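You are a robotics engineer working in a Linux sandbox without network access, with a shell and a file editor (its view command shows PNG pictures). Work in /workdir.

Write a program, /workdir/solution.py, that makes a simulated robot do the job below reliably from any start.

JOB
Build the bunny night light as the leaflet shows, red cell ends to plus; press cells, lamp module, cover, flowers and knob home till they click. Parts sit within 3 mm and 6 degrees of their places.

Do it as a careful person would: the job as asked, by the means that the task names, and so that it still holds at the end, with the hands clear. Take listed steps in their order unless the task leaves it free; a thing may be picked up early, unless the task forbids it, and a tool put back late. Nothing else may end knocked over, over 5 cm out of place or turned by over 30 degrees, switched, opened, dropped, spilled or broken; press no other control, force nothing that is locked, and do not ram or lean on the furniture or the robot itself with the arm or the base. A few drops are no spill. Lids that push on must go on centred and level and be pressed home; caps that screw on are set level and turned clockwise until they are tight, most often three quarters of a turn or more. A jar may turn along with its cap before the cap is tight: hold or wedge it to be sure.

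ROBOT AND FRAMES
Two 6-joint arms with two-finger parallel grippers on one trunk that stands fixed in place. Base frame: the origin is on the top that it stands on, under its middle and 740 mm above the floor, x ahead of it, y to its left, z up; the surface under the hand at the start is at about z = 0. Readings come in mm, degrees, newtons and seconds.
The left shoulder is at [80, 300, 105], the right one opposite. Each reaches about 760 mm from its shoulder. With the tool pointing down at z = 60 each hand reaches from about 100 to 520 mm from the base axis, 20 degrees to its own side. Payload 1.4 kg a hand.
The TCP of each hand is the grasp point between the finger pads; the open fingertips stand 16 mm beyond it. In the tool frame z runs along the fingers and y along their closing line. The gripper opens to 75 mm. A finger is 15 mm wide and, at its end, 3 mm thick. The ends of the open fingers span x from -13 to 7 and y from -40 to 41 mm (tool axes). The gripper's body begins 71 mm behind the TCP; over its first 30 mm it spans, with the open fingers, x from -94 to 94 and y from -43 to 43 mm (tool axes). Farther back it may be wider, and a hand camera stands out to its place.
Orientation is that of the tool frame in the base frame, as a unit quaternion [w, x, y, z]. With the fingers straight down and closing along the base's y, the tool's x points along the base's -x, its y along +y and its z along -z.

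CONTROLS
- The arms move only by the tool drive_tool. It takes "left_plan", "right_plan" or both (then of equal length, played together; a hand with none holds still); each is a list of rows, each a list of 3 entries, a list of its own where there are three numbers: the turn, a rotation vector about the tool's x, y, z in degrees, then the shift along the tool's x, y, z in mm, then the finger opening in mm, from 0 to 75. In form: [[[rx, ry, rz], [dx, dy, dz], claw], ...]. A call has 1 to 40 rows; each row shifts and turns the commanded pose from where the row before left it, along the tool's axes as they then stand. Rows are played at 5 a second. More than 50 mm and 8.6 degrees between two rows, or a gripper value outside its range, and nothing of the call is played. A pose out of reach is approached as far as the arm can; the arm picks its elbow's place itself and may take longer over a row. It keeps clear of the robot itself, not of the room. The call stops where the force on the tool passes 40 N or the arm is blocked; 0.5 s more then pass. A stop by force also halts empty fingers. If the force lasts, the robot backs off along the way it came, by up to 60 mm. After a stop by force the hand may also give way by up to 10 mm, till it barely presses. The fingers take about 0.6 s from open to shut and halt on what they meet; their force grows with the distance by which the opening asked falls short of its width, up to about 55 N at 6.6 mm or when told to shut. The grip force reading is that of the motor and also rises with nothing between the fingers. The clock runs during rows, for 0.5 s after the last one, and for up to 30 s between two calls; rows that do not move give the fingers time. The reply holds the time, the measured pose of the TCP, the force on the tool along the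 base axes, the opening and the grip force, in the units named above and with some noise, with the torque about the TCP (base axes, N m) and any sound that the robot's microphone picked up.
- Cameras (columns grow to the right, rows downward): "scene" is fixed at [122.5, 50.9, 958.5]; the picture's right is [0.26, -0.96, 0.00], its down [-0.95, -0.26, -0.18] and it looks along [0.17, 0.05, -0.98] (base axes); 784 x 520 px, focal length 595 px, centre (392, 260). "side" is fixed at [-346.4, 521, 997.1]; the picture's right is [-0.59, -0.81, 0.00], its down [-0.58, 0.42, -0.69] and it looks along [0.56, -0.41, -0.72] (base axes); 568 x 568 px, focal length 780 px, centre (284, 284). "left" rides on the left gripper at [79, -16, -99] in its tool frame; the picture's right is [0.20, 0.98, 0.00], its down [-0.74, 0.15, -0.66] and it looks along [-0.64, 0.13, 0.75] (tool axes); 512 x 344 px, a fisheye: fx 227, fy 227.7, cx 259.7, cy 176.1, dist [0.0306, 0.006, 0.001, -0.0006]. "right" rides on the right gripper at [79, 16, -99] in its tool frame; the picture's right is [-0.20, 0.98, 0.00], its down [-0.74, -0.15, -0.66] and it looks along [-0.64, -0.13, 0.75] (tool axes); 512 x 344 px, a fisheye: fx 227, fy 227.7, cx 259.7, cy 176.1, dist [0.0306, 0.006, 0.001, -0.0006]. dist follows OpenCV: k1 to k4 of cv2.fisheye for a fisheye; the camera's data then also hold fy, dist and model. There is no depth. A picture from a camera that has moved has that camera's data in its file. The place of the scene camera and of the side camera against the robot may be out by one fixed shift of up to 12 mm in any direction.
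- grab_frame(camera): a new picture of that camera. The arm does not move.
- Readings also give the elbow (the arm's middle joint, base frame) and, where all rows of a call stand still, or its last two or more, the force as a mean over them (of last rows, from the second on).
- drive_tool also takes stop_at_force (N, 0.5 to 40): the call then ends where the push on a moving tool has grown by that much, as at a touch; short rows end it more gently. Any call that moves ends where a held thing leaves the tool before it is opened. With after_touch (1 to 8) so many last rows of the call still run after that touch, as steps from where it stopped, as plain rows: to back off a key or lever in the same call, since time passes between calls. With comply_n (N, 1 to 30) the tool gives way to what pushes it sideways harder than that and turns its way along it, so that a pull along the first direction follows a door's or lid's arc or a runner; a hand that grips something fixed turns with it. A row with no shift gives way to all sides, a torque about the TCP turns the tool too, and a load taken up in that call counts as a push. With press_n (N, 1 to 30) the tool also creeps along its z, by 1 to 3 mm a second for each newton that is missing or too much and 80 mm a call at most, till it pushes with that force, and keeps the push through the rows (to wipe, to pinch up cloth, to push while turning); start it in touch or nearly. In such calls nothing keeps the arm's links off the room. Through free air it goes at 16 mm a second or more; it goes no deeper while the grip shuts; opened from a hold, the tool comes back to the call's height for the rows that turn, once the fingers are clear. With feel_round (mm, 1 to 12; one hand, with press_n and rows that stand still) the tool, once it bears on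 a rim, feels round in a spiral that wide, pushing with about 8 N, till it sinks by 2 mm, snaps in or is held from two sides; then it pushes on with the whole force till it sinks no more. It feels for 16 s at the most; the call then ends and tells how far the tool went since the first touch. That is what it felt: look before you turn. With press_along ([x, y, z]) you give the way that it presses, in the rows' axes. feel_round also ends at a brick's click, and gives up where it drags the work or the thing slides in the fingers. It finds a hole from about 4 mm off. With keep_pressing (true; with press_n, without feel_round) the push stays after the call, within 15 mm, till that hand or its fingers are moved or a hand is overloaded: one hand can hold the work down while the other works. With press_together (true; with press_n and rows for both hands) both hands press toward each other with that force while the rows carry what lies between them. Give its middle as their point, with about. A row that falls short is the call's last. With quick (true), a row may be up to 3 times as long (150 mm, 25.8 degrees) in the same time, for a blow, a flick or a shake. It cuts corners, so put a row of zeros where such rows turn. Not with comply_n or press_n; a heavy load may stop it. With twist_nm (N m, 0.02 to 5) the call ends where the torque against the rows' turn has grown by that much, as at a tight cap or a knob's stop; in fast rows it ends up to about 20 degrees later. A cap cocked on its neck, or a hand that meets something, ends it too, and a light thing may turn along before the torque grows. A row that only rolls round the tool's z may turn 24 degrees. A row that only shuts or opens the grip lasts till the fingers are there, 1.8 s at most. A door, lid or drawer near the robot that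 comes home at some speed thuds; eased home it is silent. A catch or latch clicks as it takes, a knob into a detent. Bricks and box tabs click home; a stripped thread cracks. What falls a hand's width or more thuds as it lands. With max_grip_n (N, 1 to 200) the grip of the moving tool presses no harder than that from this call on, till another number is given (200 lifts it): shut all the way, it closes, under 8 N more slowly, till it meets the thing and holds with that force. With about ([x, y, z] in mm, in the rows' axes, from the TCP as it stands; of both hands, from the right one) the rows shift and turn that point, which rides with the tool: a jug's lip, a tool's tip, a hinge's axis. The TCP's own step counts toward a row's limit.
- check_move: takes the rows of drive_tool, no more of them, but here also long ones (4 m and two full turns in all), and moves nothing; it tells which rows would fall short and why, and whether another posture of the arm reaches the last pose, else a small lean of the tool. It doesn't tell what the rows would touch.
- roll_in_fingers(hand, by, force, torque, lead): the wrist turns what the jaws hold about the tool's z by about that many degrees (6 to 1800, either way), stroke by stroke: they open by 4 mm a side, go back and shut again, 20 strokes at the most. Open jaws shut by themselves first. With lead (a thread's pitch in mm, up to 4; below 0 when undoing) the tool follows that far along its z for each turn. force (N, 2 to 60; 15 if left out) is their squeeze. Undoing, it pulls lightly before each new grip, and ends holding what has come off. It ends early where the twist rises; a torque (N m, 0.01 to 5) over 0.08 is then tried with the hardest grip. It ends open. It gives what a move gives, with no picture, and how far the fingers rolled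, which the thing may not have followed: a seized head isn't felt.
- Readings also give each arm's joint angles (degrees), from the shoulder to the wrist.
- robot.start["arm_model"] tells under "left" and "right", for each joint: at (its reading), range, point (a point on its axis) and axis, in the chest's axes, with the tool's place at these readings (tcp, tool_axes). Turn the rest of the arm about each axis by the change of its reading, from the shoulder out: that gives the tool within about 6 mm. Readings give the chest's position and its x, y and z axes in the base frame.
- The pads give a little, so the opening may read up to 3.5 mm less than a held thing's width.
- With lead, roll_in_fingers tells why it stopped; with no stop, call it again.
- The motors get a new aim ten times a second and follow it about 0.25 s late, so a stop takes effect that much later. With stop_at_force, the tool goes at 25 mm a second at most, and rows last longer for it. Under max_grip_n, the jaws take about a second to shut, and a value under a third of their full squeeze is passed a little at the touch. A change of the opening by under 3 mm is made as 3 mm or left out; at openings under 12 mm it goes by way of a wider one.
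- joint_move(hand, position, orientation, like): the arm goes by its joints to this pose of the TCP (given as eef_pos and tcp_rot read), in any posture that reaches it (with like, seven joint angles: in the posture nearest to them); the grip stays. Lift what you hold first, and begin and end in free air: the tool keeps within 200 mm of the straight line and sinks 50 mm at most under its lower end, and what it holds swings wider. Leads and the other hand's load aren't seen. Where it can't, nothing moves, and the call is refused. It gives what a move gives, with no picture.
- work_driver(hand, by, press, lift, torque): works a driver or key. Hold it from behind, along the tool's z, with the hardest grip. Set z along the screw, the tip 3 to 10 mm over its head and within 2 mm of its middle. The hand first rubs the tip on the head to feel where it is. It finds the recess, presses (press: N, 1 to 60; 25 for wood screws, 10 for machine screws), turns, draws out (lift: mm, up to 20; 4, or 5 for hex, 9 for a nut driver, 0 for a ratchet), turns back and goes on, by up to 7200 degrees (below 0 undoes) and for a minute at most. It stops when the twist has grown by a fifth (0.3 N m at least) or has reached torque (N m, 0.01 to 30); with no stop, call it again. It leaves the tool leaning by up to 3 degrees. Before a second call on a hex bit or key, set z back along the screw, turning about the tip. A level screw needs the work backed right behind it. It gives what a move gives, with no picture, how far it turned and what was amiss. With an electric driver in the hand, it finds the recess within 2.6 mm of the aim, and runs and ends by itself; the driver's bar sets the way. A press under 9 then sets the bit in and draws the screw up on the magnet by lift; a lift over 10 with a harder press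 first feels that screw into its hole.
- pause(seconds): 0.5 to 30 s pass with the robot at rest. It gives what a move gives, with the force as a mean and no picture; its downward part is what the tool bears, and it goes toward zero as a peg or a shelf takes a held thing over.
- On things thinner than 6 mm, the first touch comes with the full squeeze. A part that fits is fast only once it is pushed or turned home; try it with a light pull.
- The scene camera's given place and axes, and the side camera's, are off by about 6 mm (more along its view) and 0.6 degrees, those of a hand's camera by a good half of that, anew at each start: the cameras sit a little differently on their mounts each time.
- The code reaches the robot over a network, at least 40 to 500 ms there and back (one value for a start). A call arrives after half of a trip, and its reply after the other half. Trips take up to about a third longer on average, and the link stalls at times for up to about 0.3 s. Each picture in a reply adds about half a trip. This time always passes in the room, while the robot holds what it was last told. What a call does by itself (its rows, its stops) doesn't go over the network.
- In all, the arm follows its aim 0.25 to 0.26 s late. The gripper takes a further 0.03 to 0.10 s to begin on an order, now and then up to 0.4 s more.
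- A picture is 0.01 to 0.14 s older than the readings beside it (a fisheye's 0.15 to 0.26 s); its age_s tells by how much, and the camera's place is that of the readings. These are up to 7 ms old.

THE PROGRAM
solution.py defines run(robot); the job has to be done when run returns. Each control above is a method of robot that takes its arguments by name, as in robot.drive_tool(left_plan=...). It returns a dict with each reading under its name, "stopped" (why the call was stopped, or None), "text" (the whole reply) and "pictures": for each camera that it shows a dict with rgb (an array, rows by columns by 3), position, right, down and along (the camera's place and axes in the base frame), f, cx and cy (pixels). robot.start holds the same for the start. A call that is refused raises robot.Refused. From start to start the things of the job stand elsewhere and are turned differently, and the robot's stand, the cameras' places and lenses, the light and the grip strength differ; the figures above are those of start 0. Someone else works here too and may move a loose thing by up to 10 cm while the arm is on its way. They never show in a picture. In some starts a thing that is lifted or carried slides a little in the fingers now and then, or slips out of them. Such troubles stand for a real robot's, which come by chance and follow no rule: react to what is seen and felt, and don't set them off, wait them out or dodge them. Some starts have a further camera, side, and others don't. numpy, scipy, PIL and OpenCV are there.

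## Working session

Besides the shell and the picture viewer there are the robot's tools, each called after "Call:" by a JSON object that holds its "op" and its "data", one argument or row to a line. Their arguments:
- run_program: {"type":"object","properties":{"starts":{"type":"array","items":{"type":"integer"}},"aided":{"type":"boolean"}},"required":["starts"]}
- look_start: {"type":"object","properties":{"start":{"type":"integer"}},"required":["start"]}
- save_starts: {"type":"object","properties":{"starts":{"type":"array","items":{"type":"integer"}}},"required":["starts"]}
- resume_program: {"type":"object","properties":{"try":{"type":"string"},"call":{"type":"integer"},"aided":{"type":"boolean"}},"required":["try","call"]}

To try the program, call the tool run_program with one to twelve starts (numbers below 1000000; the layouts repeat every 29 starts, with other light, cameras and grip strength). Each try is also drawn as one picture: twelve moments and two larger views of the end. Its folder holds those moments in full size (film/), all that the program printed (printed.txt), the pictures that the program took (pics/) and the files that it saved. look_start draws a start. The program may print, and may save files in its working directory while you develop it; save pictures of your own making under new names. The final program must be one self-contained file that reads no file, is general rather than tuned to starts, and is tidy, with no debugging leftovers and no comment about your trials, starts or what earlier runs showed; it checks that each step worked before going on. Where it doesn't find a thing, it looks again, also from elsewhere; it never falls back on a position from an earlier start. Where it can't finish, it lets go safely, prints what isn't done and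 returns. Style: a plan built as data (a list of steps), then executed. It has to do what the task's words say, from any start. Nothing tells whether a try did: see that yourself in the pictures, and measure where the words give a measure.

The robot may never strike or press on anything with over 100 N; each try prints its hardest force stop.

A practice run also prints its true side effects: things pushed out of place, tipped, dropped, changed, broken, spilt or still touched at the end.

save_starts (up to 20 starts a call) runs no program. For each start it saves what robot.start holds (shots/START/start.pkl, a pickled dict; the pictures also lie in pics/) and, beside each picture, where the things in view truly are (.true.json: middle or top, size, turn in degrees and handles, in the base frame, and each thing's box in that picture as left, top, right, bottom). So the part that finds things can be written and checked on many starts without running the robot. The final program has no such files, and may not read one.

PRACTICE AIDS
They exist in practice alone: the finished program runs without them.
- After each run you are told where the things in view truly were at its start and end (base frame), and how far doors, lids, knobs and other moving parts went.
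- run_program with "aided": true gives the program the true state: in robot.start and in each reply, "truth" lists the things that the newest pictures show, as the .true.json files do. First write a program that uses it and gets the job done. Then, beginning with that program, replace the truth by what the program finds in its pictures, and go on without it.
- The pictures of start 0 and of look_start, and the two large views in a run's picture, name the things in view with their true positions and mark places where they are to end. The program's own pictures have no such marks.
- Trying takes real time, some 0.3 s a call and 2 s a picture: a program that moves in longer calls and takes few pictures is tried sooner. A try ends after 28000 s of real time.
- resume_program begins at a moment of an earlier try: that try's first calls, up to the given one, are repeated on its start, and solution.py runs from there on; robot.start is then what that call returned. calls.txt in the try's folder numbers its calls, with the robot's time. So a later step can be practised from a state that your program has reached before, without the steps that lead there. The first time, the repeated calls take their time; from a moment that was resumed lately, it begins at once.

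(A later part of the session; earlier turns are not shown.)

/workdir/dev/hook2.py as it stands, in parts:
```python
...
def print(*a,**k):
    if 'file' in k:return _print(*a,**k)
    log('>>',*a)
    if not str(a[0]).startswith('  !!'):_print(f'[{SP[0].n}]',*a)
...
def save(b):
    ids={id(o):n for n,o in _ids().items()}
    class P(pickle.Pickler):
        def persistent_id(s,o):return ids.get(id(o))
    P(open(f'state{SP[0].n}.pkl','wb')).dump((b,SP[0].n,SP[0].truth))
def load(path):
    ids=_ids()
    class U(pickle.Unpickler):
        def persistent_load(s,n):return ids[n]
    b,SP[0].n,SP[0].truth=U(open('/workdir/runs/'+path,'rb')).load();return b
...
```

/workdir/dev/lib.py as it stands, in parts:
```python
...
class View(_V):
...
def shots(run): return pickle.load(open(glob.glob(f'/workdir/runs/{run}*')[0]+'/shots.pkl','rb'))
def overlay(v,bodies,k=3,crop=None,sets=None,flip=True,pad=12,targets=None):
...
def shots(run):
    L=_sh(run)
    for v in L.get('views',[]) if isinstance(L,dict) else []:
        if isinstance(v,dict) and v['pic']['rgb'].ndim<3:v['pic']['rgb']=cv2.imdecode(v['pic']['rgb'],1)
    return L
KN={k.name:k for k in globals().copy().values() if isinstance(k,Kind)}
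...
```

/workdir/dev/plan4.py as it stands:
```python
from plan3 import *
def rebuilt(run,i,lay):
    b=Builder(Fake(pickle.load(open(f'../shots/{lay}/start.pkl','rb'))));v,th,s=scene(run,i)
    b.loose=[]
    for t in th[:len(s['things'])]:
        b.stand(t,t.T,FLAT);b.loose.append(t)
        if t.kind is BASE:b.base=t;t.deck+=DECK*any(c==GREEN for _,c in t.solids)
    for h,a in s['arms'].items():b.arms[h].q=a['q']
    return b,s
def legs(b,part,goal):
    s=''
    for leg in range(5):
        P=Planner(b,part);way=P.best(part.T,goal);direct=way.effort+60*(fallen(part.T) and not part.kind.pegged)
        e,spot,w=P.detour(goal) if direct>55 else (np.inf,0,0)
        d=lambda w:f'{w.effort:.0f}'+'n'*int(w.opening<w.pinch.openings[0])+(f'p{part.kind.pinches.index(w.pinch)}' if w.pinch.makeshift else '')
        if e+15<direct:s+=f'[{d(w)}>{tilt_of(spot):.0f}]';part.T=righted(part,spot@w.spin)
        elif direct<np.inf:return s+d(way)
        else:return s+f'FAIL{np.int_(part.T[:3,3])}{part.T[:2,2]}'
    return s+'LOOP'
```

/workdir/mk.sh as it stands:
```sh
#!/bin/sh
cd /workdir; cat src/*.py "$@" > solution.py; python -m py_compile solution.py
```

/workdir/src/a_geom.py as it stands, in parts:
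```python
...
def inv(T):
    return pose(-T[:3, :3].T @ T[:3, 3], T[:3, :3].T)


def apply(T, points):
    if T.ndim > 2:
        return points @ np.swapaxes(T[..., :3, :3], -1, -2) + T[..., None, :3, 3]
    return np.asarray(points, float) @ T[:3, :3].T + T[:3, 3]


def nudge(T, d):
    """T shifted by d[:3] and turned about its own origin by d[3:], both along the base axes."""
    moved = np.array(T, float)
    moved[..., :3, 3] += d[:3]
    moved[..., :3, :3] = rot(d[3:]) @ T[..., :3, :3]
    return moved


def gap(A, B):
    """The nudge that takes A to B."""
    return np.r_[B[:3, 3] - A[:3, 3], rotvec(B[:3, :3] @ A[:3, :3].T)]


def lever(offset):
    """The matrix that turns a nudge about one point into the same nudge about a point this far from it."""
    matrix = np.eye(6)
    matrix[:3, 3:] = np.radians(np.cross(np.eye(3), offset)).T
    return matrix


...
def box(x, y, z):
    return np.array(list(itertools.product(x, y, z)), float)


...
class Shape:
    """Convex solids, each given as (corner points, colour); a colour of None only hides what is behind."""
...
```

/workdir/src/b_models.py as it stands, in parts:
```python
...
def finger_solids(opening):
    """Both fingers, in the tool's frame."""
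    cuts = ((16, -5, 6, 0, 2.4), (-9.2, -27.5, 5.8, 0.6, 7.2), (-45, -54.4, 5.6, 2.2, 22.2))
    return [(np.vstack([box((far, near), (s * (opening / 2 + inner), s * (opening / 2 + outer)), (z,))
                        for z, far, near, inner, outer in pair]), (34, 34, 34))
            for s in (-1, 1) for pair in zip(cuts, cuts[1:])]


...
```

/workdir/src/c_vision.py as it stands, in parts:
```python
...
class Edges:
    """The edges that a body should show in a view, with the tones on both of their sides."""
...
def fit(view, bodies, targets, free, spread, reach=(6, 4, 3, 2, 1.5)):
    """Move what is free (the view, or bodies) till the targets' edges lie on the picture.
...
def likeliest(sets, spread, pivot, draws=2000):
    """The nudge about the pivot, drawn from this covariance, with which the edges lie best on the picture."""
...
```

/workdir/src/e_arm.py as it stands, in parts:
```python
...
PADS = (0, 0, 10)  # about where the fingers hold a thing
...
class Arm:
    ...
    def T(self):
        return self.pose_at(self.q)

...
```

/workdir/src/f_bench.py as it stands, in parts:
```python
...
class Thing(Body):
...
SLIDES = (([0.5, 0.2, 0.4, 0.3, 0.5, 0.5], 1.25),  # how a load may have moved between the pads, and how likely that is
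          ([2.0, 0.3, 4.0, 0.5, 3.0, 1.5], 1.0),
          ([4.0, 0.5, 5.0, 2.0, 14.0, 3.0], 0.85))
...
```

Call:
{"op": "run_program", "data": {
  "starts": [77777,222,231],
  "aided": true
}}

```text
start 77777: the program ran to its end; ended at 607 s after 241 calls; force stops 0; side effects: none; picture: runs/039_start77777/film.png
truly, at the start (base frame, mm): night light base middle [281.0, 95.0, 29.0], turned -84.0 degrees; yellow diffuser middle [352.0, -152.0, 27.0], turned -84.0 degrees; hollow bunny shade middle [184.0, 237.0, 45.0], turned 77.0 degrees; battery cell middle [265.0, -58.0, 16.0], turned -86.0 degrees; battery cell middle [310.0, -55.0, 16.0], turned -86.0 degrees; lamp module middle [287.0, -151.0, 25.0], turned -86.0 degrees; green lamp cover middle [331.0, 338.0, 32.0], turned 60.0 degrees; wooden dimmer knob middle [365.0, -86.0, 18.0], turned -86.0 degrees; pink flower peg middle [418.0, -43.0, 16.0], turned -86.0 degrees; pink flower peg middle [421.0, -97.0, 16.0], turned -86.0 degrees; pink flower peg middle [425.0, -152.0, 16.0], turned -86.0 degrees; night light cover board middle [300.0, 308.0, 5.0], turned -72.0 degrees; night light fittings board middle [344.0, -108.0, 6.0], turned -86.0 degrees; night light leaflet middle [599.0, 49.0, 133.0], turned -78.0 degrees
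truly, at the end (base frame, mm): night light base middle [280.0, 94.0, 29.0], turned -84.0 degrees; yellow diffuser middle [280.0, 94.0, 64.0], turned -128.0 degrees; hollow bunny shade middle [279.0, 104.0, 98.0], turned -85.0 degrees; battery cell middle [311.0, 97.0, 25.0], turned -83.0 degrees; battery cell middle [250.0, 90.0, 25.0], turned -84.0 degrees; lamp module middle [280.0, 94.0, 39.0], turned 97.0 degrees; green lamp cover middle [280.0, 94.0, 37.0], turned -84.0 degrees; wooden dimmer knob middle [252.0, 42.0, 56.0], turned -113.0 degrees; pink flower peg middle [239.0, 141.0, 53.0], turned -83.0 degrees; pink flower peg middle [239.0, 75.0, 53.0], turned 35.0 degrees; pink flower peg middle [235.0, 108.0, 53.0], turned -24.0 degrees; night light cover board middle [300.0, 308.0, 5.0], turned -72.0 degrees
[241] The night light is built.

start 222: the program ran to its end; ended at 623 s after 250 calls; force stops 0; side effects: none; picture: runs/039_start222/film.png
truly, at the start (base frame, mm): night light base middle [279.0, 92.0, 29.0], turned -80.0 degrees; yellow diffuser middle [360.0, -148.0, 27.0], turned -82.0 degrees; hollow bunny shade middle [370.0, 266.0, 47.0], turned 105.0 degrees; battery cell middle [269.0, -58.0, 16.0], turned -83.0 degrees; battery cell middle [314.0, -53.0, 16.0], turned -83.0 degrees; lamp module middle [295.0, -150.0, 25.0], turned -83.0 degrees; green lamp cover middle [352.0, 401.0, 32.0], turned -94.0 degrees; wooden dimmer knob middle [369.0, -81.0, 18.0], turned -83.0 degrees; pink flower peg middle [420.0, -35.0, 16.0], turned -83.0 degrees; pink flower peg middle [427.0, -90.0, 16.0], turned -83.0 degrees; pink flower peg middle [433.0, -145.0, 16.0], turned -83.0 degrees; night light cover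 board middle [313.0, 330.0, 5.0], turned -85.0 degrees; night light fittings board middle [350.0, -104.0, 6.0], turned -83.0 degrees; night light leaflet middle [585.0, 141.0, 133.0], turned -91.0 degrees
truly, at the end (base frame, mm): night light base middle [280.0, 92.0, 29.0], turned -80.0 degrees; yellow diffuser middle [280.0, 91.0, 64.0], turned 70.0 degrees; hollow bunny shade middle [279.0, 101.0, 98.0], turned -80.0 degrees; battery cell middle [310.0, 97.0, 25.0], turned -80.0 degrees; battery cell middle [249.0, 87.0, 25.0], turned -80.0 degrees; lamp module middle [280.0, 92.0, 39.0], turned 100.0 degrees; green lamp cover middle [280.0, 92.0, 37.0], turned -80.0 degrees; wooden dimmer knob middle [254.0, 39.0, 56.0], turned -107.0 degrees; pink flower peg middle [240.0, 71.0, 53.0], turned 101.0 degrees; pink flower peg middle [234.0, 103.0, 53.0], turned -21.0 degrees; pink flower peg middle [235.0, 137.0, 53.0], turned 160.0 degrees; night light cover board middle [313.0, 330.0, 5.0], turned -85.0 degrees
[250] The night light is built.

start 231: the program ran to its end; ended at 672 s after 270 calls; force stops 0; side effects: none; picture: runs/039_start231/film.png
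truly, at the start (base frame, mm): night light base middle [281.0, 95.0, 29.0], turned -84.0 degrees; yellow diffuser middle [352.0, -152.0, 27.0], turned -84.0 degrees; hollow bunny shade middle [184.0, 237.0, 45.0], turned 77.0 degrees; battery cell middle [265.0, -58.0, 16.0], turned -86.0 degrees; battery cell middle [310.0, -55.0, 16.0], turned -86.0 degrees; lamp module middle [287.0, -151.0, 25.0], turned -86.0 degrees; green lamp cover middle [331.0, 338.0, 32.0], turned 60.0 degrees; wooden dimmer knob middle [365.0, -86.0, 18.0], turned -86.0 degrees; pink flower peg middle [418.0, -43.0, 16.0], turned -86.0 degrees; pink flower peg middle [421.0, -97.0, 16.0], turned -86.0 degrees; pink flower peg middle [425.0, -152.0, 16.0], turned -86.0 degrees; night light cover board middle [300.0, 308.0, 5.0], turned -72.0 degrees; night light fittings board middle [344.0, -108.0, 6.0], turned -86.0 degrees; night light leaflet middle [599.0, 49.0, 133.0], turned -78.0 degrees
truly, at the end (base frame, mm): night light base middle [281.0, 94.0, 29.0], turned -83.0 degrees; yellow diffuser middle [281.0, 93.0, 64.0], turned 142.0 degrees; hollow bunny shade middle [280.0, 103.0, 98.0], turned -83.0 degrees; battery cell middle [311.0, 97.0, 25.0], turned -83.0 degrees; battery cell middle [250.0, 90.0, 25.0], turned -83.0 degrees; lamp module middle [281.0, 94.0, 39.0], turned 97.0 degrees; green lamp cover middle [281.0, 94.0, 37.0], turned -83.0 degrees; wooden dimmer knob middle [252.0, 42.0, 56.0], turned -108.0 degrees; pink flower peg middle [239.0, 141.0, 53.0], turned -83.0 degrees; pink flower peg middle [240.0, 75.0, 53.0], turned -84.0 degrees; pink flower peg middle [236.0, 107.0, 53.0], turned 158.0 degrees; night light cover board middle [300.0, 308.0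, 5.0], turned -72.0 degrees
[270] The night light is built.
```

```bash
cd /workdir && ./mk.sh; for r in runs/028_* runs/030_* runs/032_* runs/033_* runs/036_* runs/039_*; do awk -v r=$(basename $r) '/PICK/{k=$0; sub(/.*\] (cell|lamp|cover|flower|knob|diffuser|bunny)/,"&",k); match($0,/\] (cell|lamp|cover|flower|knob|diffuser|bunny)/); k=substr($0,RSTART+2,RLENGTH-2)} /GRIP/{s=$0; sub(/.*held/,"",s); print r,$3,k,s}' $r/log.txt; done | grep -v -E "bunny|cover" | tr -s ' ' | cut -c1-150; grep -c held runs/03[0-9]_*/log.txt | awk -F: '{s+=$2} END{print s}'; cat dev/hld.py; cat dev/ast1.py
```

```text
028_start131 look#41 knob 0.93/45 ERR [-0.9 0.6 1.2] y0 t3/0 GRIP [ 0.2 0. -0.8 0. -3. 0.1]
030_start141 look#44 knob 0.91/43 ERR [-0.1 0.3 1.8] y0 t3/0 GRIP [ 0.4 0. -1.2 -0. -3. 0. ]
032_start169 look#36 knob 0.94/47 ERR [-0.7 1.2 1.4] y0 t3/0 GRIP [ 0.5 -0.1 -1.1 -0. -2.4 -0. ]
033_start177 look#8 cell 0.79/80 ERR [-0.1 -0.7 -0.1] y-1 t1/2 GRIP [ 0.6 -0.2 -0.7 0. 1. -1. ]
033_start177 look#36 knob 0.96/49 ERR [-1.3 0. 1.6] y0 t3/0 GRIP [ 0.8 -0. -1.5 -0. -3.2 0. ]
036_start214 look#38 knob 0.98/43 ERR [-0.8 0.1 1.3] y0 t2/0 GRIP [ 0.3 0. -0.8 0.1 -2.4 0. ]
039_start222 look#6 cell 0.89/54 ERR [-0.7 -0.1 0.7] y-0 t1/1 GRIP [-0.8 -0.1 0.2 -0. 1.2 -0.3]
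692
from lib import *
for run in sys.argv[1:]:
    R={}
    for i,s in enumerate(shots(run)['views']):
        a=s['arms'].get(s['cam'])
        if not a or not a['load']:continue
        v,th,s=scene(run,i);b=th[-1];ax=np.kron(np.eye(2),a['T'][:3,:3]);L=lever(b.T[:3,:3]@-np.array(b.kind.pinch,float))@ax
        fit(v,[b],[b],[b],L@np.diag([1.5,1.5,.3,.2,.2,.5])**2@L.T,(3,2,1.5,1.5))
        R.setdefault((s['cam'],b.name),[]).append(np.r_[(apply(b.T,b.kind.pinch)-apply(b.prior,b.kind.pinch))@a['T'][:3,:3],b.seen])
    for k,r in R.items():print(run,k,len(r),np.median(r,0),np.std(r,0))
from plan4 import *
exec([l for l in open('hook2.py') if l.startswith('TN=')][0]);exec([l for l in open('hook2.py') if l.startswith('CEN=')][0])
def test(run,i,name,astray=True):
    b,s=rebuilt(run,i,int(run.split('start')[1])%29);v=scene(run,i)[0];v.terms={Offsets(b.belief,[.5,.5,.5,.05,.05,.05]):SAME};t0=time.time();s0=0
    if s['cam'] in s['arms']:
        tip=s['arms'][s['cam']]['T'][:3,3];p=min(b.all(KN[name]),key=lambda t:norm(t.T[:3,3]-tip));p.astray=astray
        b.register(v);s0=p.seen;b.reconsider(p,v)
        if not p.sighted:b.lose(p);b.find(p,v)
    else:p=Thing(KN[name]);p.astray=astray;b.find(p,v)
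    if p not in b.standing:return f'{i}:NONE'
    c=apply(p.T,CEN[name]);x=min((t for t in s['truth'] if t['name']==TN[name]),key=lambda t:norm(t['centre']-c))
    return f"{i}{s['cam'][0]}:{np.int_(np.round(c-x['centre'])).tolist()} t{tilt_of(p.T):.0f}/{x['tilt']}"+(f" y{wrap(yaw_of(p.T)-x['yaw'],p.kind.period):.0f}" if p.kind.period>100 else '')+f" s{s0*100:.0f}>{p.seen*100:.0f} {time.time()-t0:.0f}s"
if __name__=='__main__':
  run=sys.argv[1]
  for a in sys.argv[2:]:
    n,ids=a.split(':');print(n,' | '.join(test(run,int(i),n).replace(', ',',') for i in ids.split(',')),flush=True)
```

```bash
cd /workdir/dev && cat lib.py | head -60; cat ../runs/038_start77777/pics/142_left.json; grep -E "PICK|picked|held" ../runs/039_start77777/log.txt | sed -n 1,60p | cut -c1-190 | grep -A5 flower | head -24;  grep -E "PICK|picked|held" ../runs/039_start222/log.txt | head -12 | cut -c1-200
```

```text
import sys,glob,pickle,json,time
from u import *
for _f in sorted(glob.glob('/workdir/src/*.py')): exec(compile(open(_f).read(),_f,'exec'))
np.set_printoptions(precision=2,suppress=True,linewidth=170)
def mfit(views, bodies, reach=(8, 5, 3, 2, 1.5), targets=None):
    """Move the bodies and cameras that have some give until the edges of the targets lie on the pictures."""
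    targets = bodies if targets is None else targets
    free = [x for x in list(views) + list(targets) if x.give is not None]
    nudges = np.eye(6) * 0.02
    sets = []
    for k, width in enumerate(reach):
        if k % 2 == 0 or k == len(reach) - 1:
            sets = [Edges(v, b, bodies, 3.0 if v.dist is not None else 2.0) for v in views for b in targets]
            sets = [e for e in sets if len(e.points)]
        slopes = []
        for e in sets:
            e.match(width)
            error, J = e.error(), np.zeros((len(e.points), 6 * len(free)))
            for x, moved in ((e.body, lambda T: e.error(T)), (e.view, lambda T: e.error(camera=T))):
                if x in free:
                    J[:, 6 * free.index(x):][:, :6] = np.array([moved(nudge(x.T, d)) - error for d in nudges]).T / 0.02
            slopes.append(J)
        for scale in (0.7, 0.4, 0.25) if free else ():
            stiff = np.concatenate([x.give for x in free]) ** -2
            H, g = np.diag(stiff), stiff * np.concatenate([gap(x.prior, x.T) for x in free])
            for e, J in zip(sets, slopes):
                error = e.error()
                weight = e.weight / (1 + (error / (scale * width)) ** 2) ** 2 / max(0.5, 0.25 * width) ** 2
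                H, g = H + (J.T * weight) @ J, g + J.T @ (weight * error)
            for x, d in zip(free, np.linalg.solve(H, -g).reshape(-1, 6)):
                x.T = nudge(x.T, d)
    for body in targets:
        good = [(e.weight > 0.08) & (np.abs(e.error()) < 1.0) for e in sets if e.body is body]
        body.edges = sum(map(len, good))
        body.seen = sum(g.sum() for g in good) / max(body.edges, 1)
    return sets


_B=Body;_V=View
class Body(_B):
    def __init__(s,shape,T,give=None): _B.__init__(s,shape,T);s.give=None if give is None else np.array(give,float)
class View(_V):
    def __init__(s,pic,give=None): _V.__init__(s,pic);s.give=None if give is None else np.array(give,float)
def shots(run): return pickle.load(open(glob.glob(f'/workdir/runs/{run}*')[0]+'/shots.pkl','rb'))
def overlay(v,bodies,k=3,crop=None,sets=None,flip=True,pad=12,targets=None):
    im=up(np.clip(v.rgb,0,255).astype('u1'),k)
    allp=[]
    for b in (targets or bodies):
        e=Edges(v,b,bodies,1.5)
        if not len(e.points): continue
        e.match(1.5)
        for p,w,er in zip(e.pixels(),e.weight,e.error()):
            q=tuple(np.round((p+.5)*k-.5).astype(int)); cv2.circle(im,q,0 if k<4 else 1,(0,255,255) if (w>.08 and abs(er)<1) else (255,0,255),-1)
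        allp.append(e.pixels())
    if crop is None and allp:
        a=np.vstack(allp);lo=np.maximum(a.min(0)-pad,0).astype(int);hi=(a.max(0)+pad).astype(int);crop=(lo[0],lo[1],hi[0],hi[1])
    if crop: im=im[crop[1]*k:crop[3]*k,crop[0]*k:crop[2]*k]
    return np.ascontiguousarray(im[::-1,::-1]) if flip and v.dist is not None else im
def rectify(v,T,z,hx,hy,res=.25):
    g=np.mgrid[hy:-hy:-res,-hx:hx:res]
{"position": [292.3, 187.1, 178.4], "right": [0.6874, -0.7245, 0.051], "down": [-0.5563, -0.4801, 0.6782], "along": [-0.4668, -0.4946, -0.7331], "f": 227.0, "cx": 259.7, "cy": 176.1, "fy": 227.7, "dist": [0.0306, 0.006, 0.001, -0.0006], "model": "fisheye", "age_s": 0.198}101  248.7 PICK left effort 20 tool [ 0. -0. -1.] flower [419.7 -42.5  16. ] y33 t0 TRUE [419 -43  16] y-86 t0
108  263.9   picked w 20.4 grip err [-0.3 -0.1  5.5  0.3 -0.2  0. ]
110  271.1   look#26 l j [-0.3  1.1  0.6] fitt100 mat100 base86 flow63 flow57 diff100 knob91 bunn74 | held 0.87/70 ERR [0.6 0.8 0.9] y0 t0/1
112  274.1   look#27 l j [0.4 0.1 0.1] fitt100 mat100 base80 flow69 flow66 diff96 knob100 bunn82 | held 0.83/71 ERR [-0.1  0.4  0.8] y1 t0/0
118  287.2 PICK right effort 14 tool [ 0. -0. -1.] flower [ 426.5 -152.8   16. ] y35 t0 TRUE [ 425 -152   16] y-86 t0
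125  310.3   picked w 20.4 grip err [ 1.3  0.1  2.1 -0.2  0.1 -0. ]
127  318.2   look#30 r j [-0.2  0.4 -1.4] fitt100 mat99 base73 bunn82 | held 0.78/76 ERR [0.5 0.5 0.4] y-1 t0/2
130  323.7   look#31 r j [-0.  -0.  -0.1] fitt100 mat99 base70 bunn88 | held 0.81/75 ERR [0.3 0.5 0.1] y-0 t0/2
137  341.0 PICK right effort 7 tool [ 0. -0. -1.] flower [423.2 -97.7  16. ] y35 t0 TRUE [422 -98  16] y-86 t0
144  358.5   picked w 21.0 grip err [-1.3  0.  -0.6 -0.1 -0.   0.4]
146  366.8   look#34 r j [-0.8  0.7 -0.7] fitt100 mat100 base73 | held 0.72/74 ERR [ 1.2 -0.7  0.6] y-1 t0/1
150  374.8   look#35 r j [ 0.2  0.  -0.2] fitt100 mat100 base68 | held 0.60/73 ERR [ 1.  -0.6  0.9] y-0 t0/0
156  389.8 PICK right effort 0 tool [-0. -0. -1.] knob [365.9 -86.6  17.6] y3 t0 TRUE [365 -86  18] y-86 t0
162  402.6   picked w 20.9 grip err [-0.4  0.   1.3 -0.1 -0.   0.3]
  3    7.5 PICK left effort 9 tool [-0. -0. -1.] cell [281.5 -58.   16. ] y-84 t0 TRUE [269 -58  16] y-83 t0
 12   40.8   picked w 12.9 grip err [ 0.6 -0.  -0.9  0.   0.1  0.2]
 14   46.5   look#4 l j [-1.1 -0.3  2.8] fitt95 base93 | held 0.66/56 ERR [-1.3  0.4  0.2] y0 t1/2
 16   49.6   look#5 l j [0.4 0.3 0.1] fitt98 base91 | held 0.84/57 ERR [-1.5  0.2  0.7] y-0 t0/2
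 19   55.1   look#6 l j [ 0.  -0.4 -0. ] fitt89 base91 | held 0.89/54 ERR [-0.7 -0.1  0.7] y-0 t1/1 GRIP [-0.8 -0.1  0.2 -0.   1.2 -0.3]
 22   60.6   look#7 l j [-0.2  0.3  0.2] fitt89 base90 | held 0.51/57 ERR [-0.5  0.9 -0.1] y0 t0/2
 28   74.4 PICK left effort 11 tool [-0.  0. -1.] cell [318.6 -52.8  16. ] y-84 t0 TRUE [314 -53  16] y-84 t0
 34   85.5   picked w 13.6 grip err [ 0.7  0.   0.1 -0.2  0.   0.3]
 36   90.9   look#10 l j [-0.1  0.   0.4] fitt92 base88 | held 0.62/58 ERR [ 0.1  0.7 -0.7] y0 t1/1
 40   99.0   look#11 l j [ 0.4  0.1 -0.3] fitt76 base87 | held 0.58/60 ERR [ 0.2  0.2 -0.5] y-0 t0/1
 48  116.9 PICK right effort 5 tool [ 0.  0. -1.] lamp module [ 299.  -151.9   25. ] y96 t0 TRUE [ 295 -150   25] y-83 t0
 58  144.6   picked w 15.0 grip err [-0.3 -0.1 -0.6  0.2 -0.1 -0.1]
```

```bash
cd /workdir/dev && sed -n 60,120p lib.py; cat > gr0.py <<'E'
from lib import *
from PIL import Image
def rawpic(run,n):
    p=json.load(open(f'../runs/{run}/pics/{n}.json'));p['rgb']=np.array(Image.open(f'../runs/{run}/pics/{n}.png').convert('RGB'));return p
class FA: pass
def heldview(pic,mount,width):
    v=View(pic);a=FA();a.T=v.T@inv(mount);a.mount=mount;a.width=width
    hand=[points for points,_ in finger_solids(width)]+[box((-70,6),(-65,65),(-45,-100))]
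    v.screens=[(Shape([(p,None) for p in hand]),inv(mount))]
    return v,a
CASES={'fl':('038_start77777','039_start77777',26,['139_left','142_left','144_left','147_left','157_left','168_left']),
       'ce':('038_start222','039_start222',10,['043_left','047_left','049_left','064_left','069_left','072_left','086_left','091_left','106_left','111_left','113_left'])}
if __name__=='__main__':
  ims=[]
  for key,(run,ref,i,names) in CASES.items():
    s=shots(ref)['views'][i];A=s['arms'][s['cam']];grip=A['grip'];part=Thing(KN[A['load']])
    for n in names:
        v,a=heldview(rawpic(run,n),A['mount'],A['width']);a.load=part;a.grip=grip
        axes=np.kron(np.eye(2),a.T[:3,:3]);part.prior=a.T@grip;fp=lever(part.prior[:3,3]-apply(a.T,PADS))@axes;o=[]
        for spread,fav in SLIDES:
            spread,part.T=fp@np.diag(spread)**2@fp.T,part.prior
            e=Edges(v,part,[part],v.spacing);part.T=nudge(part.T,likeliest([e],spread,part.T[:3,3],1000));fit(v,[part],[part],[part],spread,(2,1.5,1.5))
            o.append(f'{part.seen:.2f}/{part.edges} m{part.merit*fav:.2f} {np.round(gap(grip,inv(a.T)@part.T),1)}')
        print(n,' | '.join(o))
        part.T=part.prior
        if len([1 for k,_ in ims if k==key])<4:ims.append((key,overlay(v,[part],5,(225,100,305,200),flip=False)))
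  Image.fromarray(np.vstack([np.hstack([i for k,i in ims if k==key]) for key in CASES])).save('v.png')
E
python3 gr0.py | tr -s ' '
```

```text
    g=np.mgrid[hy:-hy:-res,-hx:hx:res]
    return np.clip(sample(v.rgb,v.project(apply(T,np.stack([g[1],g[0],g[0]*0+z],-1))),cv2.INTER_CUBIC),0,255).astype('u1')
def gridlines(im,hx,hy,res,step=10):
    im=im.copy();ov=im.copy()
    for x in np.arange(-(hx//step)*step,hx,step):
        cv2.line(ov,(int((x+hx)/res),0),(int((x+hx)/res),im.shape[0]),(0,255,255));cv2.putText(im,str(int(x)),(int((x+hx)/res),12),0,.4,(255,255,0));cv2.putText(ov,str(int(x)),(int((x+hx)/res),12),0,.4,(255,255,0))
    for y in np.arange(-(hy//step)*step,hy,step):
        cv2.line(ov,(0,int((hy-y)/res)),(im.shape[1],int((hy-y)/res)),(0,255,255));cv2.putText(im,str(int(y)),(0,int((hy-y)/res)),0,.4,(255,255,0));cv2.putText(ov,str(int(y)),(0,int((hy-y)/res)),0,.4,(255,255,0))
    return cv2.addWeighted(im,.7,ov,.3,0)
def paramfit(make,P,free,groups,iters=4,reach=2,prior=3.0,verbose=True,plain=False):
    """groups: list of (views,[(key,body)],extra bodies). make(P)-> dict key->list of solids. Joint fit of params and poses."""
    for it in range(iters):
        sol=make(P);shp={k:Shape(s,plain) for k,s in sol.items()}
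        pert={}
        for n in free:
            Q=dict(P);Q[n]+=.05;pert[n]=make(Q)
        H=np.eye(len(free))/prior**2;g=np.zeros(len(free));tot=[]
        for views,kb,extra in groups:
            for k,b in kb:b.shape=shp[k]
            bodies=[b for k,b in kb]
            sets=mfit(views,bodies+extra,(reach*1.5,reach,reach),targets=bodies)
            fr=[x for x in list(views)+bodies if x.give is not None]
            stiff=np.concatenate([x.give for x in fr])**-2
            A=np.diag(np.r_[np.zeros(len(free)),stiff]);bb=np.r_[np.zeros(len(free)),stiff*np.concatenate([gap(x.prior,x.T) for x in fr])]
            for e in sets:
                key=[k for k,b in kb if b is e.body][0]
                allp=np.vstack([s[0] for s in sol[key]])
                # express edge points by the two hull vertices of their edge
                sh=e.body.shape
                a=sh.ends[:,0];d=sh.ends[:,1]-a
                t=np.clip(((e.points[:,None]-a)*d).sum(-1)/(d*d).sum(-1),0,1)
                i=np.linalg.norm(a+t[...,None]*d-e.points[:,None],axis=-1).argmin(1);t=t[np.arange(len(i)),i]
                own=np.concatenate([np.full(len(s[0]),k) for k,s in enumerate(sol[key])])
                ia=(np.linalg.norm(allp[None]-sh.ends[i,0][:,None],axis=-1)+(own[None]!=sh.owner[i][:,None])).argmin(1);ib=(np.linalg.norm(allp[None]-sh.ends[i,1][:,None],axis=-1)+(own[None]!=sh.owner[i][:,None])).argmin(1)
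                er=e.error();J=np.zeros((len(er),len(bb)));p0=e.points
                for j,n in enumerate(free):
                    dq=np.vstack([s[0] for s in pert[n][key]])-allp
                    if not dq.any():continue
                    e.points=p0+dq[ia]*(1-t[:,None])+dq[ib]*t[:,None];J[:,j]=(e.error()-er)/.05
                e.points=p0
                for x,mv in((e.body,lambda T:e.error(T)),(e.view,lambda T:e.error(camera=T))):
                    if x in fr: J[:,len(free)+6*fr.index(x):][:,:6]=np.array([mv(nudge(x.T,d))-er for d in np.eye(6)*.02]).T/.02
                w=e.weight/(1+(er/(.5*reach))**2)**2*4
                A+=(J.T*w)@J;bb+=J.T@(w*er);tot.append(np.c_[er,e.weight])
            n=len(free);K=A[:n,n:]@np.linalg.inv(A[n:,n:])
            H+=A[:n,:n]-K@A[n:,:n];g+=bb[:n]-K@bb[n:]
        d=np.linalg.solve(H,-g);sd=np.sqrt(np.diag(np.linalg.inv(H)))
        for n,x in zip(free,d):P[n]+=float(np.clip(x,-2,2))
        t=np.vstack(tot)
        if verbose:print(it,'n',len(t),'mad',round(np.median(np.abs(t[t[:,1]>.08,0])),3),'seen',round(((t[:,1]>.08)&(np.abs(t[:,0])<1)).mean(),3),'step',np.abs(d).max().round(2))
    print(', '.join(f'{n}={P[n]:.2f}({s:.2f})' for n,s in zip(free,sd)))
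    return P
_g={}
exec(open('/workdir/src/a_geom.py').read()+open('/workdir/dev/head1.py').read(),_g);Kin=_g['Kin'];J6=_g['J6']
np.set_printoptions(precision=2,suppress=True,linewidth=170)
_sh=shots
@functools.lru_cache
def shots(run):
    L=_sh(run)
    for v in L.get('views',[]) if isinstance(L,dict) else []:
        if isinstance(v,dict) and v['pic']['rgb'].ndim<3:v['pic']['rgb']=cv2.imdecode(v['pic']['rgb'],1)
139_left 0.19/70 m0.39 [ 0.2 -0. 0.1 -0. 0. 0. ] | 0.30/76 m0.57 [2.3 0.1 3.5 0. 0.5 0.1] | 0.42/72 m0.70 [ 2.7 0.4 -1.2 0.1 -8.4 -0.2]
142_left 0.23/70 m0.50 [ 0.2 -0. 0.1 -0. 0. 0. ] | 0.32/75 m0.60 [ 2.1 0.1 3.7 0. 0.1 -0. ] | 0.32/72 m0.51 [ 4.2 0.3 -1. 0.1 -4. 0.6]
144_left 0.15/71 m0.31 [ 0.2 -0. 0.1 0. 0. 0. ] | 0.38/73 m0.75 [ 0.8 -0. 3.6 -0. -1.6 0.2] | 0.39/72 m0.64 [ 3.4 0.4 -1.2 -0.6 -4.7 0.7]
147_left 0.20/69 m0.43 [ 0.2 -0. 0.1 0. 0. -0. ] | 0.44/77 m0.89 [ 4. 0.2 0.5 -0. 0.1 0.1] | 0.41/71 m0.68 [ 3.3 0.4 -1.5 -0.5 -4.8 0.2]
157_left 0.14/69 m0.29 [ 0.1 -0. 0.1 0. 0. 0. ] | 0.37/73 m0.72 [ 1.1 0. 2.8 -0. -1.4 0.1] | 0.38/73 m0.63 [ 2.8 0.4 -0. -0.3 -4.5 0.2]
168_left 0.16/69 m0.32 [ 0.1 0. 0. -0. 0. -0. ] | 0.40/72 m0.79 [ 1.6 0.1 2.1 -0. -1.3 0.3] | 0.38/71 m0.62 [ 2.8 0.3 -0.1 -0.2 -4.6 0.4]
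043_left 0.25/55 m0.54 [ 0. -0. 0. -0. -0. -0.] | 0.81/53 m1.72 [-1.5 -0.1 -2.8 0. 1. -0.5] | 0.76/51 m1.35 [-0.6 -0.2 -3.6 0. 3.8 -1.3]
047_left 0.37/54 m0.84 [ 0.5 0. 0.1 -0. -0. 0.1] | 0.47/55 m0.91 [ 1.5 0.1 -1.7 -0. 0.5 0.2] | 0.53/57 m0.88 [ 0.6 -0. -3.2 -0.1 -10.3 0.3]
049_left 0.40/55 m0.93 [ 0.1 0. -0. -0. 0. 0.1] | 0.42/55 m0.78 [ 0.9 0. 2.8 -0. -1.9 -0. ] | 0.54/56 m0.90 [ 2.6 -0. -2.8 -0. -4.5 -0.7]
064_left 0.49/55 m1.19 [ 0.1 0. 0. -0. -0. 0. ] | 0.83/48 m1.74 [-2.1 -0.1 -2.1 0. 0. -0.6] | 0.85/54 m1.56 [-2.1 -0.1 -2.1 0. 0.2 -0.6]
069_left 0.42/55 m0.98 [ 0.1 0. 0. -0. -0. 0.1] | 0.37/59 m0.69 [ 2.8 0.1 1.2 -0. 0.6 0.4] | 0.45/53 m0.73 [ -3.6 -0. -3.2 -0.1 -15. 0.4]
072_left 0.33/55 m0.73 [ 0.2 0. 0. -0. -0. 0.1] | 0.33/57 m0.60 [ 1. 0.1 1. 0. -2. 0.1] | 0.54/57 m0.92 [ 2.1 -0.1 -4. -0. -7. -0.1]
086_left 0.36/55 m0.83 [ 0.1 -0. 0. -0. -0. -0. ] | 0.84/49 m1.76 [-2.2 -0.1 -2. 0. -0.1 -0.6] | 0.83/54 m1.52 [-2.4 -0.1 -1.9 0. -0.5 -0.6]
091_left 0.42/55 m0.98 [ 0.2 0.1 0. -0. -0. 0.1] | 0.40/57 m0.76 [ 1.6 0. 3.7 0. 0.1 -0.2] | 0.54/52 m0.89 [ -3.2 -0. -3.1 -0.1 -13.8 0.7]
106_left 0.33/55 m0.73 [-0. -0. -0. -0. -0. -0.] | 0.87/52 m1.85 [-2.3 -0.1 -1.8 0. -0.3 -0.6] | 0.83/52 m1.49 [-2.5 -0.2 -1.6 0. -0.8 -0.4]
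111_left 0.47/55 m1.13 [ 0.1 0. 0. -0. -0. 0.1] | 0.41/58 m0.78 [ 2.8 0.1 0.8 -0. 0.2 0.6] | 0.77/52 m1.37 [-1.3 -0.1 -3. -0. 1.9 -0.7]
113_left 0.44/55 m1.03 [ 0.1 0. -0. -0. -0. 0.1] | 0.47/59 m0.92 [ 1.8 0. -0.4 -0. -1.7 0.1] | 0.58/50 m0.97 [ -3.1 0.1 -3.4 -0.1 -13.8 0.9]
```

View /workdir/dev/v.png

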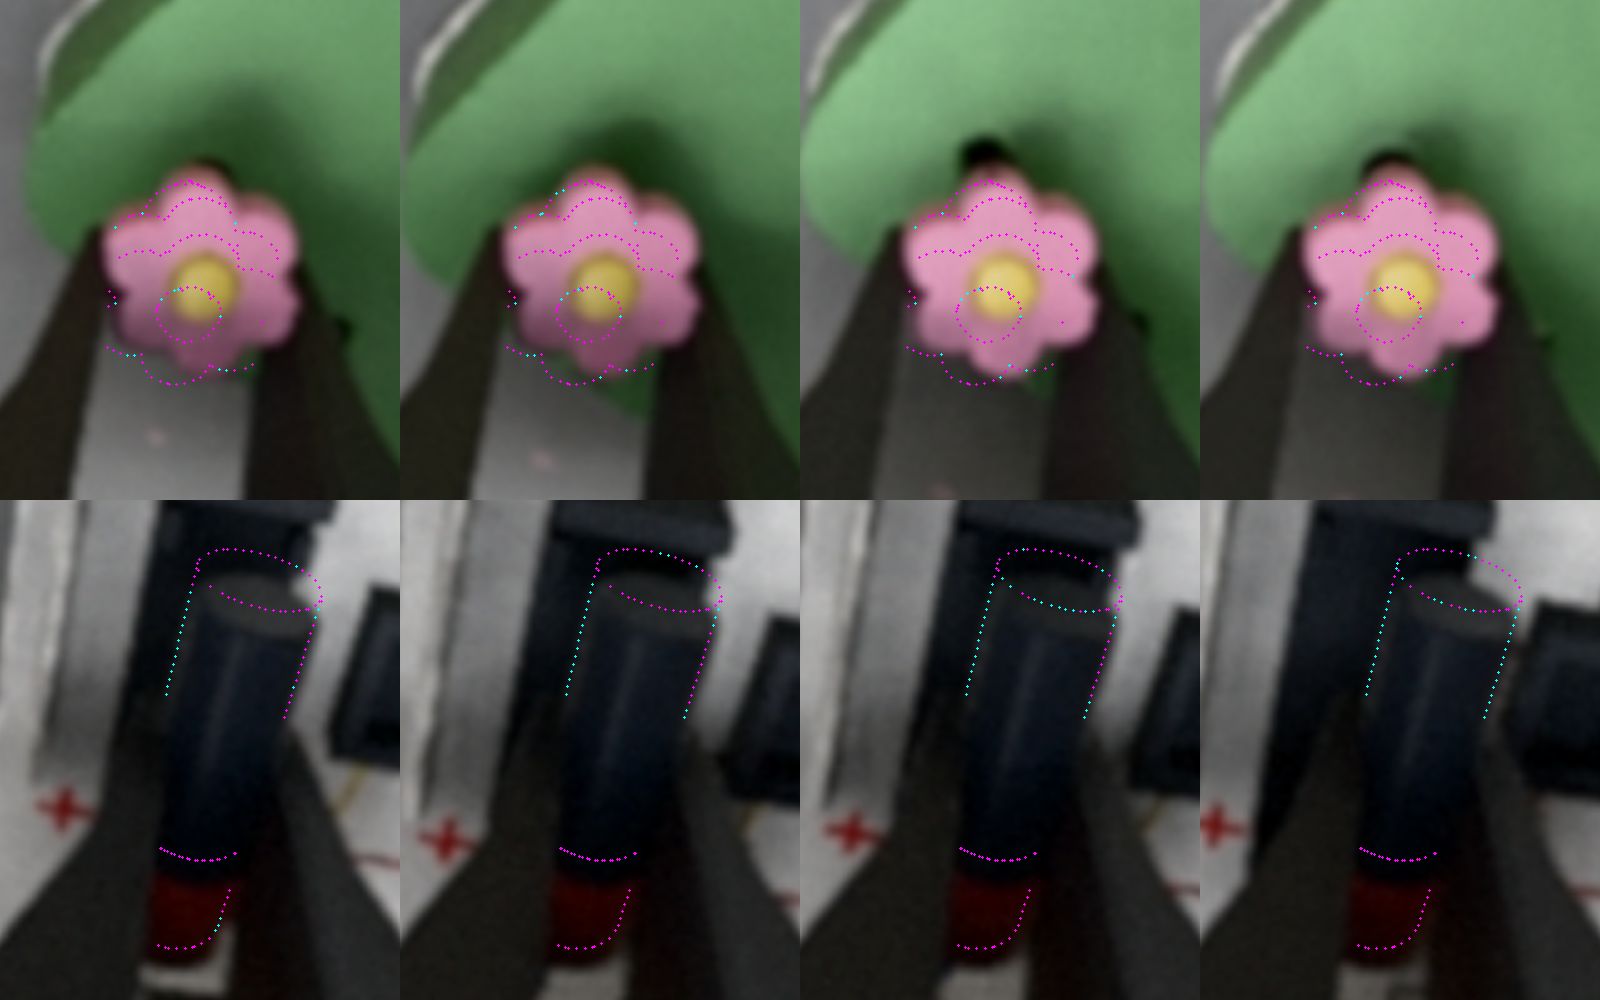

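```bash
cd /workdir/dev && cat > gr1.py <<'E'
from gr0 import *
SL=list(SLIDES)+[([3,1.0,4,5,14,12],.8)]
ims=[]
for key,(run,ref,i,names) in CASES.items():
    s=shots(ref)['views'][i];A=s['arms'][s['cam']];grip=A['grip'];part=Thing(KN[A['load']])
    if key=='ce':grip=nudge(grip,np.array([-2.2,-.1,-2,0,0,-.5]))
    for n in names:
        v,a=heldview(rawpic(run,n),A['mount'],A['width']+(key=='fl')*1);a.load=part;a.grip=grip
        axes=np.kron(np.eye(2),a.T[:3,:3]);part.prior=a.T@grip;fp=lever(part.prior[:3,3]-apply(a.T,PADS))@axes;o=[]
        for spread,fav in SL:
            spread,part.T=fp@np.diag(spread)**2@fp.T,part.prior
            e=Edges(v,part,[part],v.spacing);part.T=nudge(part.T,likeliest([e],spread,part.T[:3,3],1000 if fav>.8 else 3000));fit(v,[part],[part],[part],spread,(2,1.5,1.5) if fav>.8 else (3,2,2,1.5,1.5))
            o.append(f'{part.seen:.2f}/{part.edges} m{part.merit*fav:.2f} {np.round(gap(grip,inv(a.T)@part.T),1)}')
        print(n,' | '.join(o))
        if len([1 for k,_ in ims if k==key])<4:ims.append((key,overlay(v,[part],5,(225,100,305,200),flip=False)))
Image.fromarray(np.vstack([np.hstack([i for k,i in ims if k==key]) for key in CASES])).save('v.png')
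E
python3 gr1.py | tr -s ' '; grep -n "def flower_solids" -A12 ../src/b_models.py; grep -n "^class Pinch" -A14 ../src/b_models.py; grep -n "def finger_solids" -A16 ../src/b_models.py; for r in ../runs/03[0-9]_*/log.txt ../runs/028*/log.txt; do grep -E "PICK|picked" $r | grep -A1 "\] flower" | grep picked | sed 's/.*picked//' ; done | tr -s ' ' | awk '{print}' | sort -k2 -n | awk 'NR%3==0' | head -40
```

```text
139_left 0.23/75 m0.50 [ 0.1 0. 0. -0. 0. 0. ] | 0.30/80 m0.57 [ 2.3 0.1 3.5 0. 0.1 -0.1] | 0.43/75 m0.73 [ 3.2 0.3 -1.4 0. -7.2 -0.5] | 0.78/74 m1.41 [ 0.8 0.8 -2.4 1. -15.1 -15.3]
142_left 0.20/75 m0.43 [ 0.2 -0. 0.1 -0. 0. 0. ] | 0.23/79 m0.41 [2.4 0.1 3.5 0. 0. 0. ] | 0.32/75 m0.51 [ 3.7 0.3 -0.5 0. -4.3 0.5] | 0.85/78 m1.56 [ 1.7 0.6 -4.2 0.6 -15.8 -15.6]
144_left 0.21/76 m0.46 [ 0.2 -0. 0.1 0. 0. 0. ] | 0.35/78 m0.67 [ 0.8 0. 3.8 -0. -1.3 0.1] | 0.38/72 m0.62 [ 3.1 0.3 -1. -0.3 -5. -0.4] | 0.83/72 m1.51 [ 1.2 0.5 -4.6 1. -17.4 -14.3]
147_left 0.19/75 m0.40 [ 0.1 0. 0. 0. 0. -0. ] | 0.37/81 m0.73 [ 3.7 0.2 1.1 -0.1 0.3 0. ] | 0.34/73 m0.55 [ 2.5 0.2 -0. 0.1 -5. -0.7] | 0.89/74 m1.65 [ 1. 0.4 -4.5 1.4 -17.9 -14.5]
157_left 0.18/76 m0.39 [ 0.2 0. 0.1 0. 0. -0. ] | 0.35/81 m0.67 [ 2.5 0.1 1.9 -0. -1. 0.2] | 0.37/75 m0.62 [ 2.9 0.2 -0.5 0. -4.9 -0.6] | 0.88/75 m1.63 [ 1.2 0.5 -4.4 0.8 -17.3 -14.5]
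168_left 0.17/76 m0.36 [ 0.1 0. 0. -0. 0. -0. ] | 0.35/77 m0.68 [ 1.1 0.1 2.9 -0. -1.2 0.2] | 0.38/81 m0.65 [ 3.1 0.2 -0.9 0.1 -4.7 -1.3] | 0.86/73 m1.58 [ 1.5 0.3 -4.5 1.5 -16.5 -14.9]
043_left 0.80/49 m2.07 [ 0. 0. -0. 0. 0. 0.1] | 0.81/52 m1.71 [ 0.5 0. -0.8 -0. 1.1 0. ] | 0.67/51 m1.15 [ 0.1 -0. -0.4 -0. -0.3 -0.2] | 0.71/52 m1.17 [ 0.8 -0.2 -1. -0.1 1.3 -0.1]
047_left 0.80/49 m2.07 [ 0.1 0. -0. -0. 0. 0.1] | 0.26/57 m0.45 [ 2.5 0.1 2.9 0. -0.5 0.5] | 0.58/55 m0.99 [ 3. 0. -1.7 -0.1 -10.3 0.9] | 0.60/58 m0.98 [ 2.8 -0.2 -1.3 -0.3 -10.2 3.2]
049_left 0.82/49 m2.13 [ 0.1 0. -0. -0. 0. 0.1] | 0.42/57 m0.80 [ 2.8 0. 5.1 0. -2.1 0.2] | 0.47/55 m0.77 [ 4.7 0. -0.6 -0. -4.4 -0.1] | 0.48/56 m0.75 [ 3.8 0.7 0.8 0.4 -5.3 -2.8]
064_left 0.82/50 m2.15 [ 0. -0. 0. -0. 0. -0.] | 0.84/49 m1.76 [ 0.1 -0. -0. -0. 0.1 -0. ] | 0.80/49 m1.41 [ 0.3 -0.1 -0.2 -0. 0.4 -0.1] | 0.75/48 m1.23 [ 0.3 -0.2 -0.3 -0. 0.5 0. ]
069_left 0.84/49 m2.20 [ 0. 0. -0. 0. 0. 0.1] | 0.30/56 m0.53 [4.3 0.1 4.4 0. 0.2 0.5] | 0.45/53 m0.73 [ -1.3 0.1 -1.4 -0.1 -15.2 0.9] | 0.58/52 m0.91 [ -1.3 -0.2 -0.4 -0.2 -11.4 2.2]
072_left 0.82/49 m2.13 [ 0.1 0. -0. -0. 0. 0.1] | 0.38/58 m0.70 [ 2.8 0.1 3.7 0. -2.6 0.5] | 0.55/58 m0.94 [ 4.5 -0. -2.2 -0.1 -6.8 0.3] | 0.56/59 m0.90 [ 4.4 -0.1 -2.3 -0.6 -7.1 1. ]
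086_left 0.82/50 m2.15 [-0. -0. 0. -0. -0. -0.1] | 0.80/51 m1.69 [-0.1 -0.1 0. -0. -0.3 -0.1] | 0.81/48 m1.44 [-0. -0.1 -0. -0.1 -0.2 0. ] | 0.82/51 m1.39 [ 0. -0.1 -0.2 -0.3 0. 0. ]
091_left 0.86/49 m2.26 [-0. 0. -0.1 0. 0. 0.1] | 0.37/57 m0.68 [ 3.9 0.1 5.2 0. -0.1 0.3] | 0.79/53 m1.42 [ 0.4 -0. -0.5 -0. 1.1 -0. ] | 0.87/53 m1.49 [ 1.1 -0.1 -1.4 -0.3 2.6 -0.1]
106_left 0.80/50 m2.09 [-0. -0.1 0. -0. -0. -0.1] | 0.85/54 m1.83 [-0.2 -0.1 0.3 -0. -0.4 -0. ] | 0.67/54 m1.16 [ 2.4 0.1 -1.9 0.1 7.8 1.2] | 0.80/56 m1.38 [ 0.1 0.5 -0.4 -0.1 0.7 2.7]
111_left 0.84/49 m2.20 [ 0. 0.1 -0.1 0. 0. 0.1] | 0.21/57 m0.35 [ 3.1 0. 5.8 -0. -0.7 -0.1] | 0.54/50 m0.89 [-1.2 0. 0.3 -0.1 -6.5 0.9] | 0.52/56 m0.81 [ -1.2 -0.2 -0.4 -0.1 -10.8 4.4]
113_left 0.82/49 m2.13 [ 0.1 0. -0.1 0. 0. 0.1] | 0.38/56 m0.69 [ 2.7 0. 4.7 -0. -2.3 0.1] | 0.58/57 m0.99 [ 4.7 -0. -2.3 -0.1 -6.7 0.4] | 0.52/54 m0.81 [ -1. -0.1 -0.8 -0. -11.6 4. ]
56:def flower_solids():
57-    petals = [(rod(4.1, 12, 19.5, 6.9 * np.cos(a), 6.9 * np.sin(a), 12), PINK) for a in np.arange(6) * np.pi / 3]
58-    stalk = (((3.4, 12), (3.4, 3.8)), ((3.4, 3.8), (5.6, 0)), ((2.9, 0), (2.9, -5.2), (1.9, -6.4)))
59-    return (petals + [(rod(7, 12, 19.5, n=12), PINK), (lathe([(3.7, 19.5), (2.9, 21.2), (1.1, 22.3)], n=12), GOLD)]
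60-            + [(lathe(profile, n=12), STALK) for profile in stalk])
61-
62-
63-def knob_solids():
64-    return [(lathe([(10.9, 0), (10.9, 13.4), (9.6, 16.7)]), (210, 188, 150)),
65-            (rod(3.5, -0.05, 0, n=12), (120, 104, 80))]
66-
67-
68-def diffuser_solids():
107:class Pinch:
108-    """Where a thing can be held."""
109-    point: tuple  # between the pads
110-    width: float
111-    past: float = 5.0  # how far the fingertips go past that point
112-    sides: tuple = tuple(range(0, 360, 15))  # the turns that the hand may have
113-    rises: tuple = (0, 2.5)  # by how much the fingers may stay short
114-    makeshift: bool = False  # it will do for carrying the thing, not for fitting it
115-
116-    @property
117-    def openings(self):
118-        """A roomy opening, and one for tight corners."""
119-        return min(75.0, 1.2 * self.width + 16), self.width + 8
120-
121-    @functools.lru_cache(maxsize=None)
98:def finger_solids(opening):
99-    """Both fingers, in the tool's frame."""
100-    cuts = ((16, -5, 6, 0, 2.4), (-9.2, -27.5, 5.8, 0.6, 7.2), (-45, -54.4, 5.6, 2.2, 22.2))
101-    return [(np.vstack([box((far, near), (s * (opening / 2 + inner), s * (opening / 2 + outer)), (z,))
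102-                        for z, far, near, inner, outer in pair]), (34, 34, 34))
103-            for s in (-1, 1) for pair in zip(cuts, cuts[1:])]
104-
105-
106-@dataclass(frozen=True)
107-class Pinch:
108-    """Where a thing can be held."""
109-    point: tuple  # between the pads
110-    width: float
111-    past: float = 5.0  # how far the fingertips go past that point
112-    sides: tuple = tuple(range(0, 360, 15))  # the turns that the hand may have
113-    rises: tuple = (0, 2.5)  # by how much the fingers may stay short
114-    makeshift: bool = False  # it will do for carrying the thing, not for fitting it
 w 20.3 grip err [ 0.2 -0. 0.2 0.1 0. 0. ]
 w 20.3 grip err [ 1.4 0.1 2. -0.1 0.1 0.1]
 w 20.4 grip err [ 1. -0.1 2.2 0.3 -0. -0.2]
 w 20.4 grip err [ 1.4 0. 1.1 -0. 0.2 0.1]
 w 20.4 grip err [-0.3 -0.1 5.5 0.3 -0.2 0. ]
 w 20.4 grip err [-0.5 0. 1.1 -0.1 0.3 -0.4]
 w 20.5 grip err [ 0.2 -0.1 2.4 0.5 0.2 -0.1]
 w 20.5 grip err [ 0.6 0. 1. -0.1 0.1 0.1]
 w 20.5 grip err [ 1. 0. 2.1 -0.1 0.4 -0. ]
 w 20.5 grip err [ 1.5 -0. 0.9 0.1 0. 0. ]
 w 20.5 grip err [-0.1 -0.1 0.3 0.2 0.2 0.2]
 w 20.5 grip err [-0.6 0. -0. -0.1 0.1 -0.1]
 w 20.5 grip err [-0.9 0. 2.1 -0.1 -0. 0.1]
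 w 20.5 grip err [-1.4 0.1 2.1 -0.2 -0.2 0.2]
 w 20.6 grip err [-0.9 0.1 -1.1 -0.2 -0.3 0. ]
 w 20.7 grip err [ 0.9 0.1 1.2 -0.2 0.3 0.3]
 w 20.7 grip err [-1.5 -0. -1.2 0.2 -0.1 0.2]
 w 20.9 grip err [ 1.8 -0. 1. 0.2 0.5 -0.3]
 w 20.9 grip err [-0.3 0. 0.6 -0.1 0.1 -0.1]
 w 21.0 grip err [ 0.1 0. 2.3 -0.1 -0.1 0.2]
 w 21.0 grip err [ 1.4 -0. -0.7 0.2 0.1 0.2]
 w 21.0 grip err [-0.1 0. 0.1 -0.2 -0.3 -0.2]
 w 21.0 grip err [-0.5 -0. -1.1 0.1 -0.4 -0.1]
 w 21.0 grip err [-1. -0. 1. 0. -0.1 0.1]
 w 21.0 grip err [-2.3 0. 0.8 -0.3 -0.2 -0.1]
 w 21.1 grip err [ 0.3 -0. -0.9 0.1 0.2 0.3]
 w 21.1 grip err [ 0.9 -0. 0.7 0. 0.2 0.3]
 w 21.1 grip err [-0.4 0. 0.6 -0. 0.2 0.3]
 w 21.1 grip err [-1. 0. -0.6 0. 0.1 0.4]
 w 21.2 grip err [ 1.4 -0. 2.2 0.2 -0.2 -0.3]
 w 21.5 grip err [-1.6 -0.1 0.3 0.2 -0. -0.1]
```

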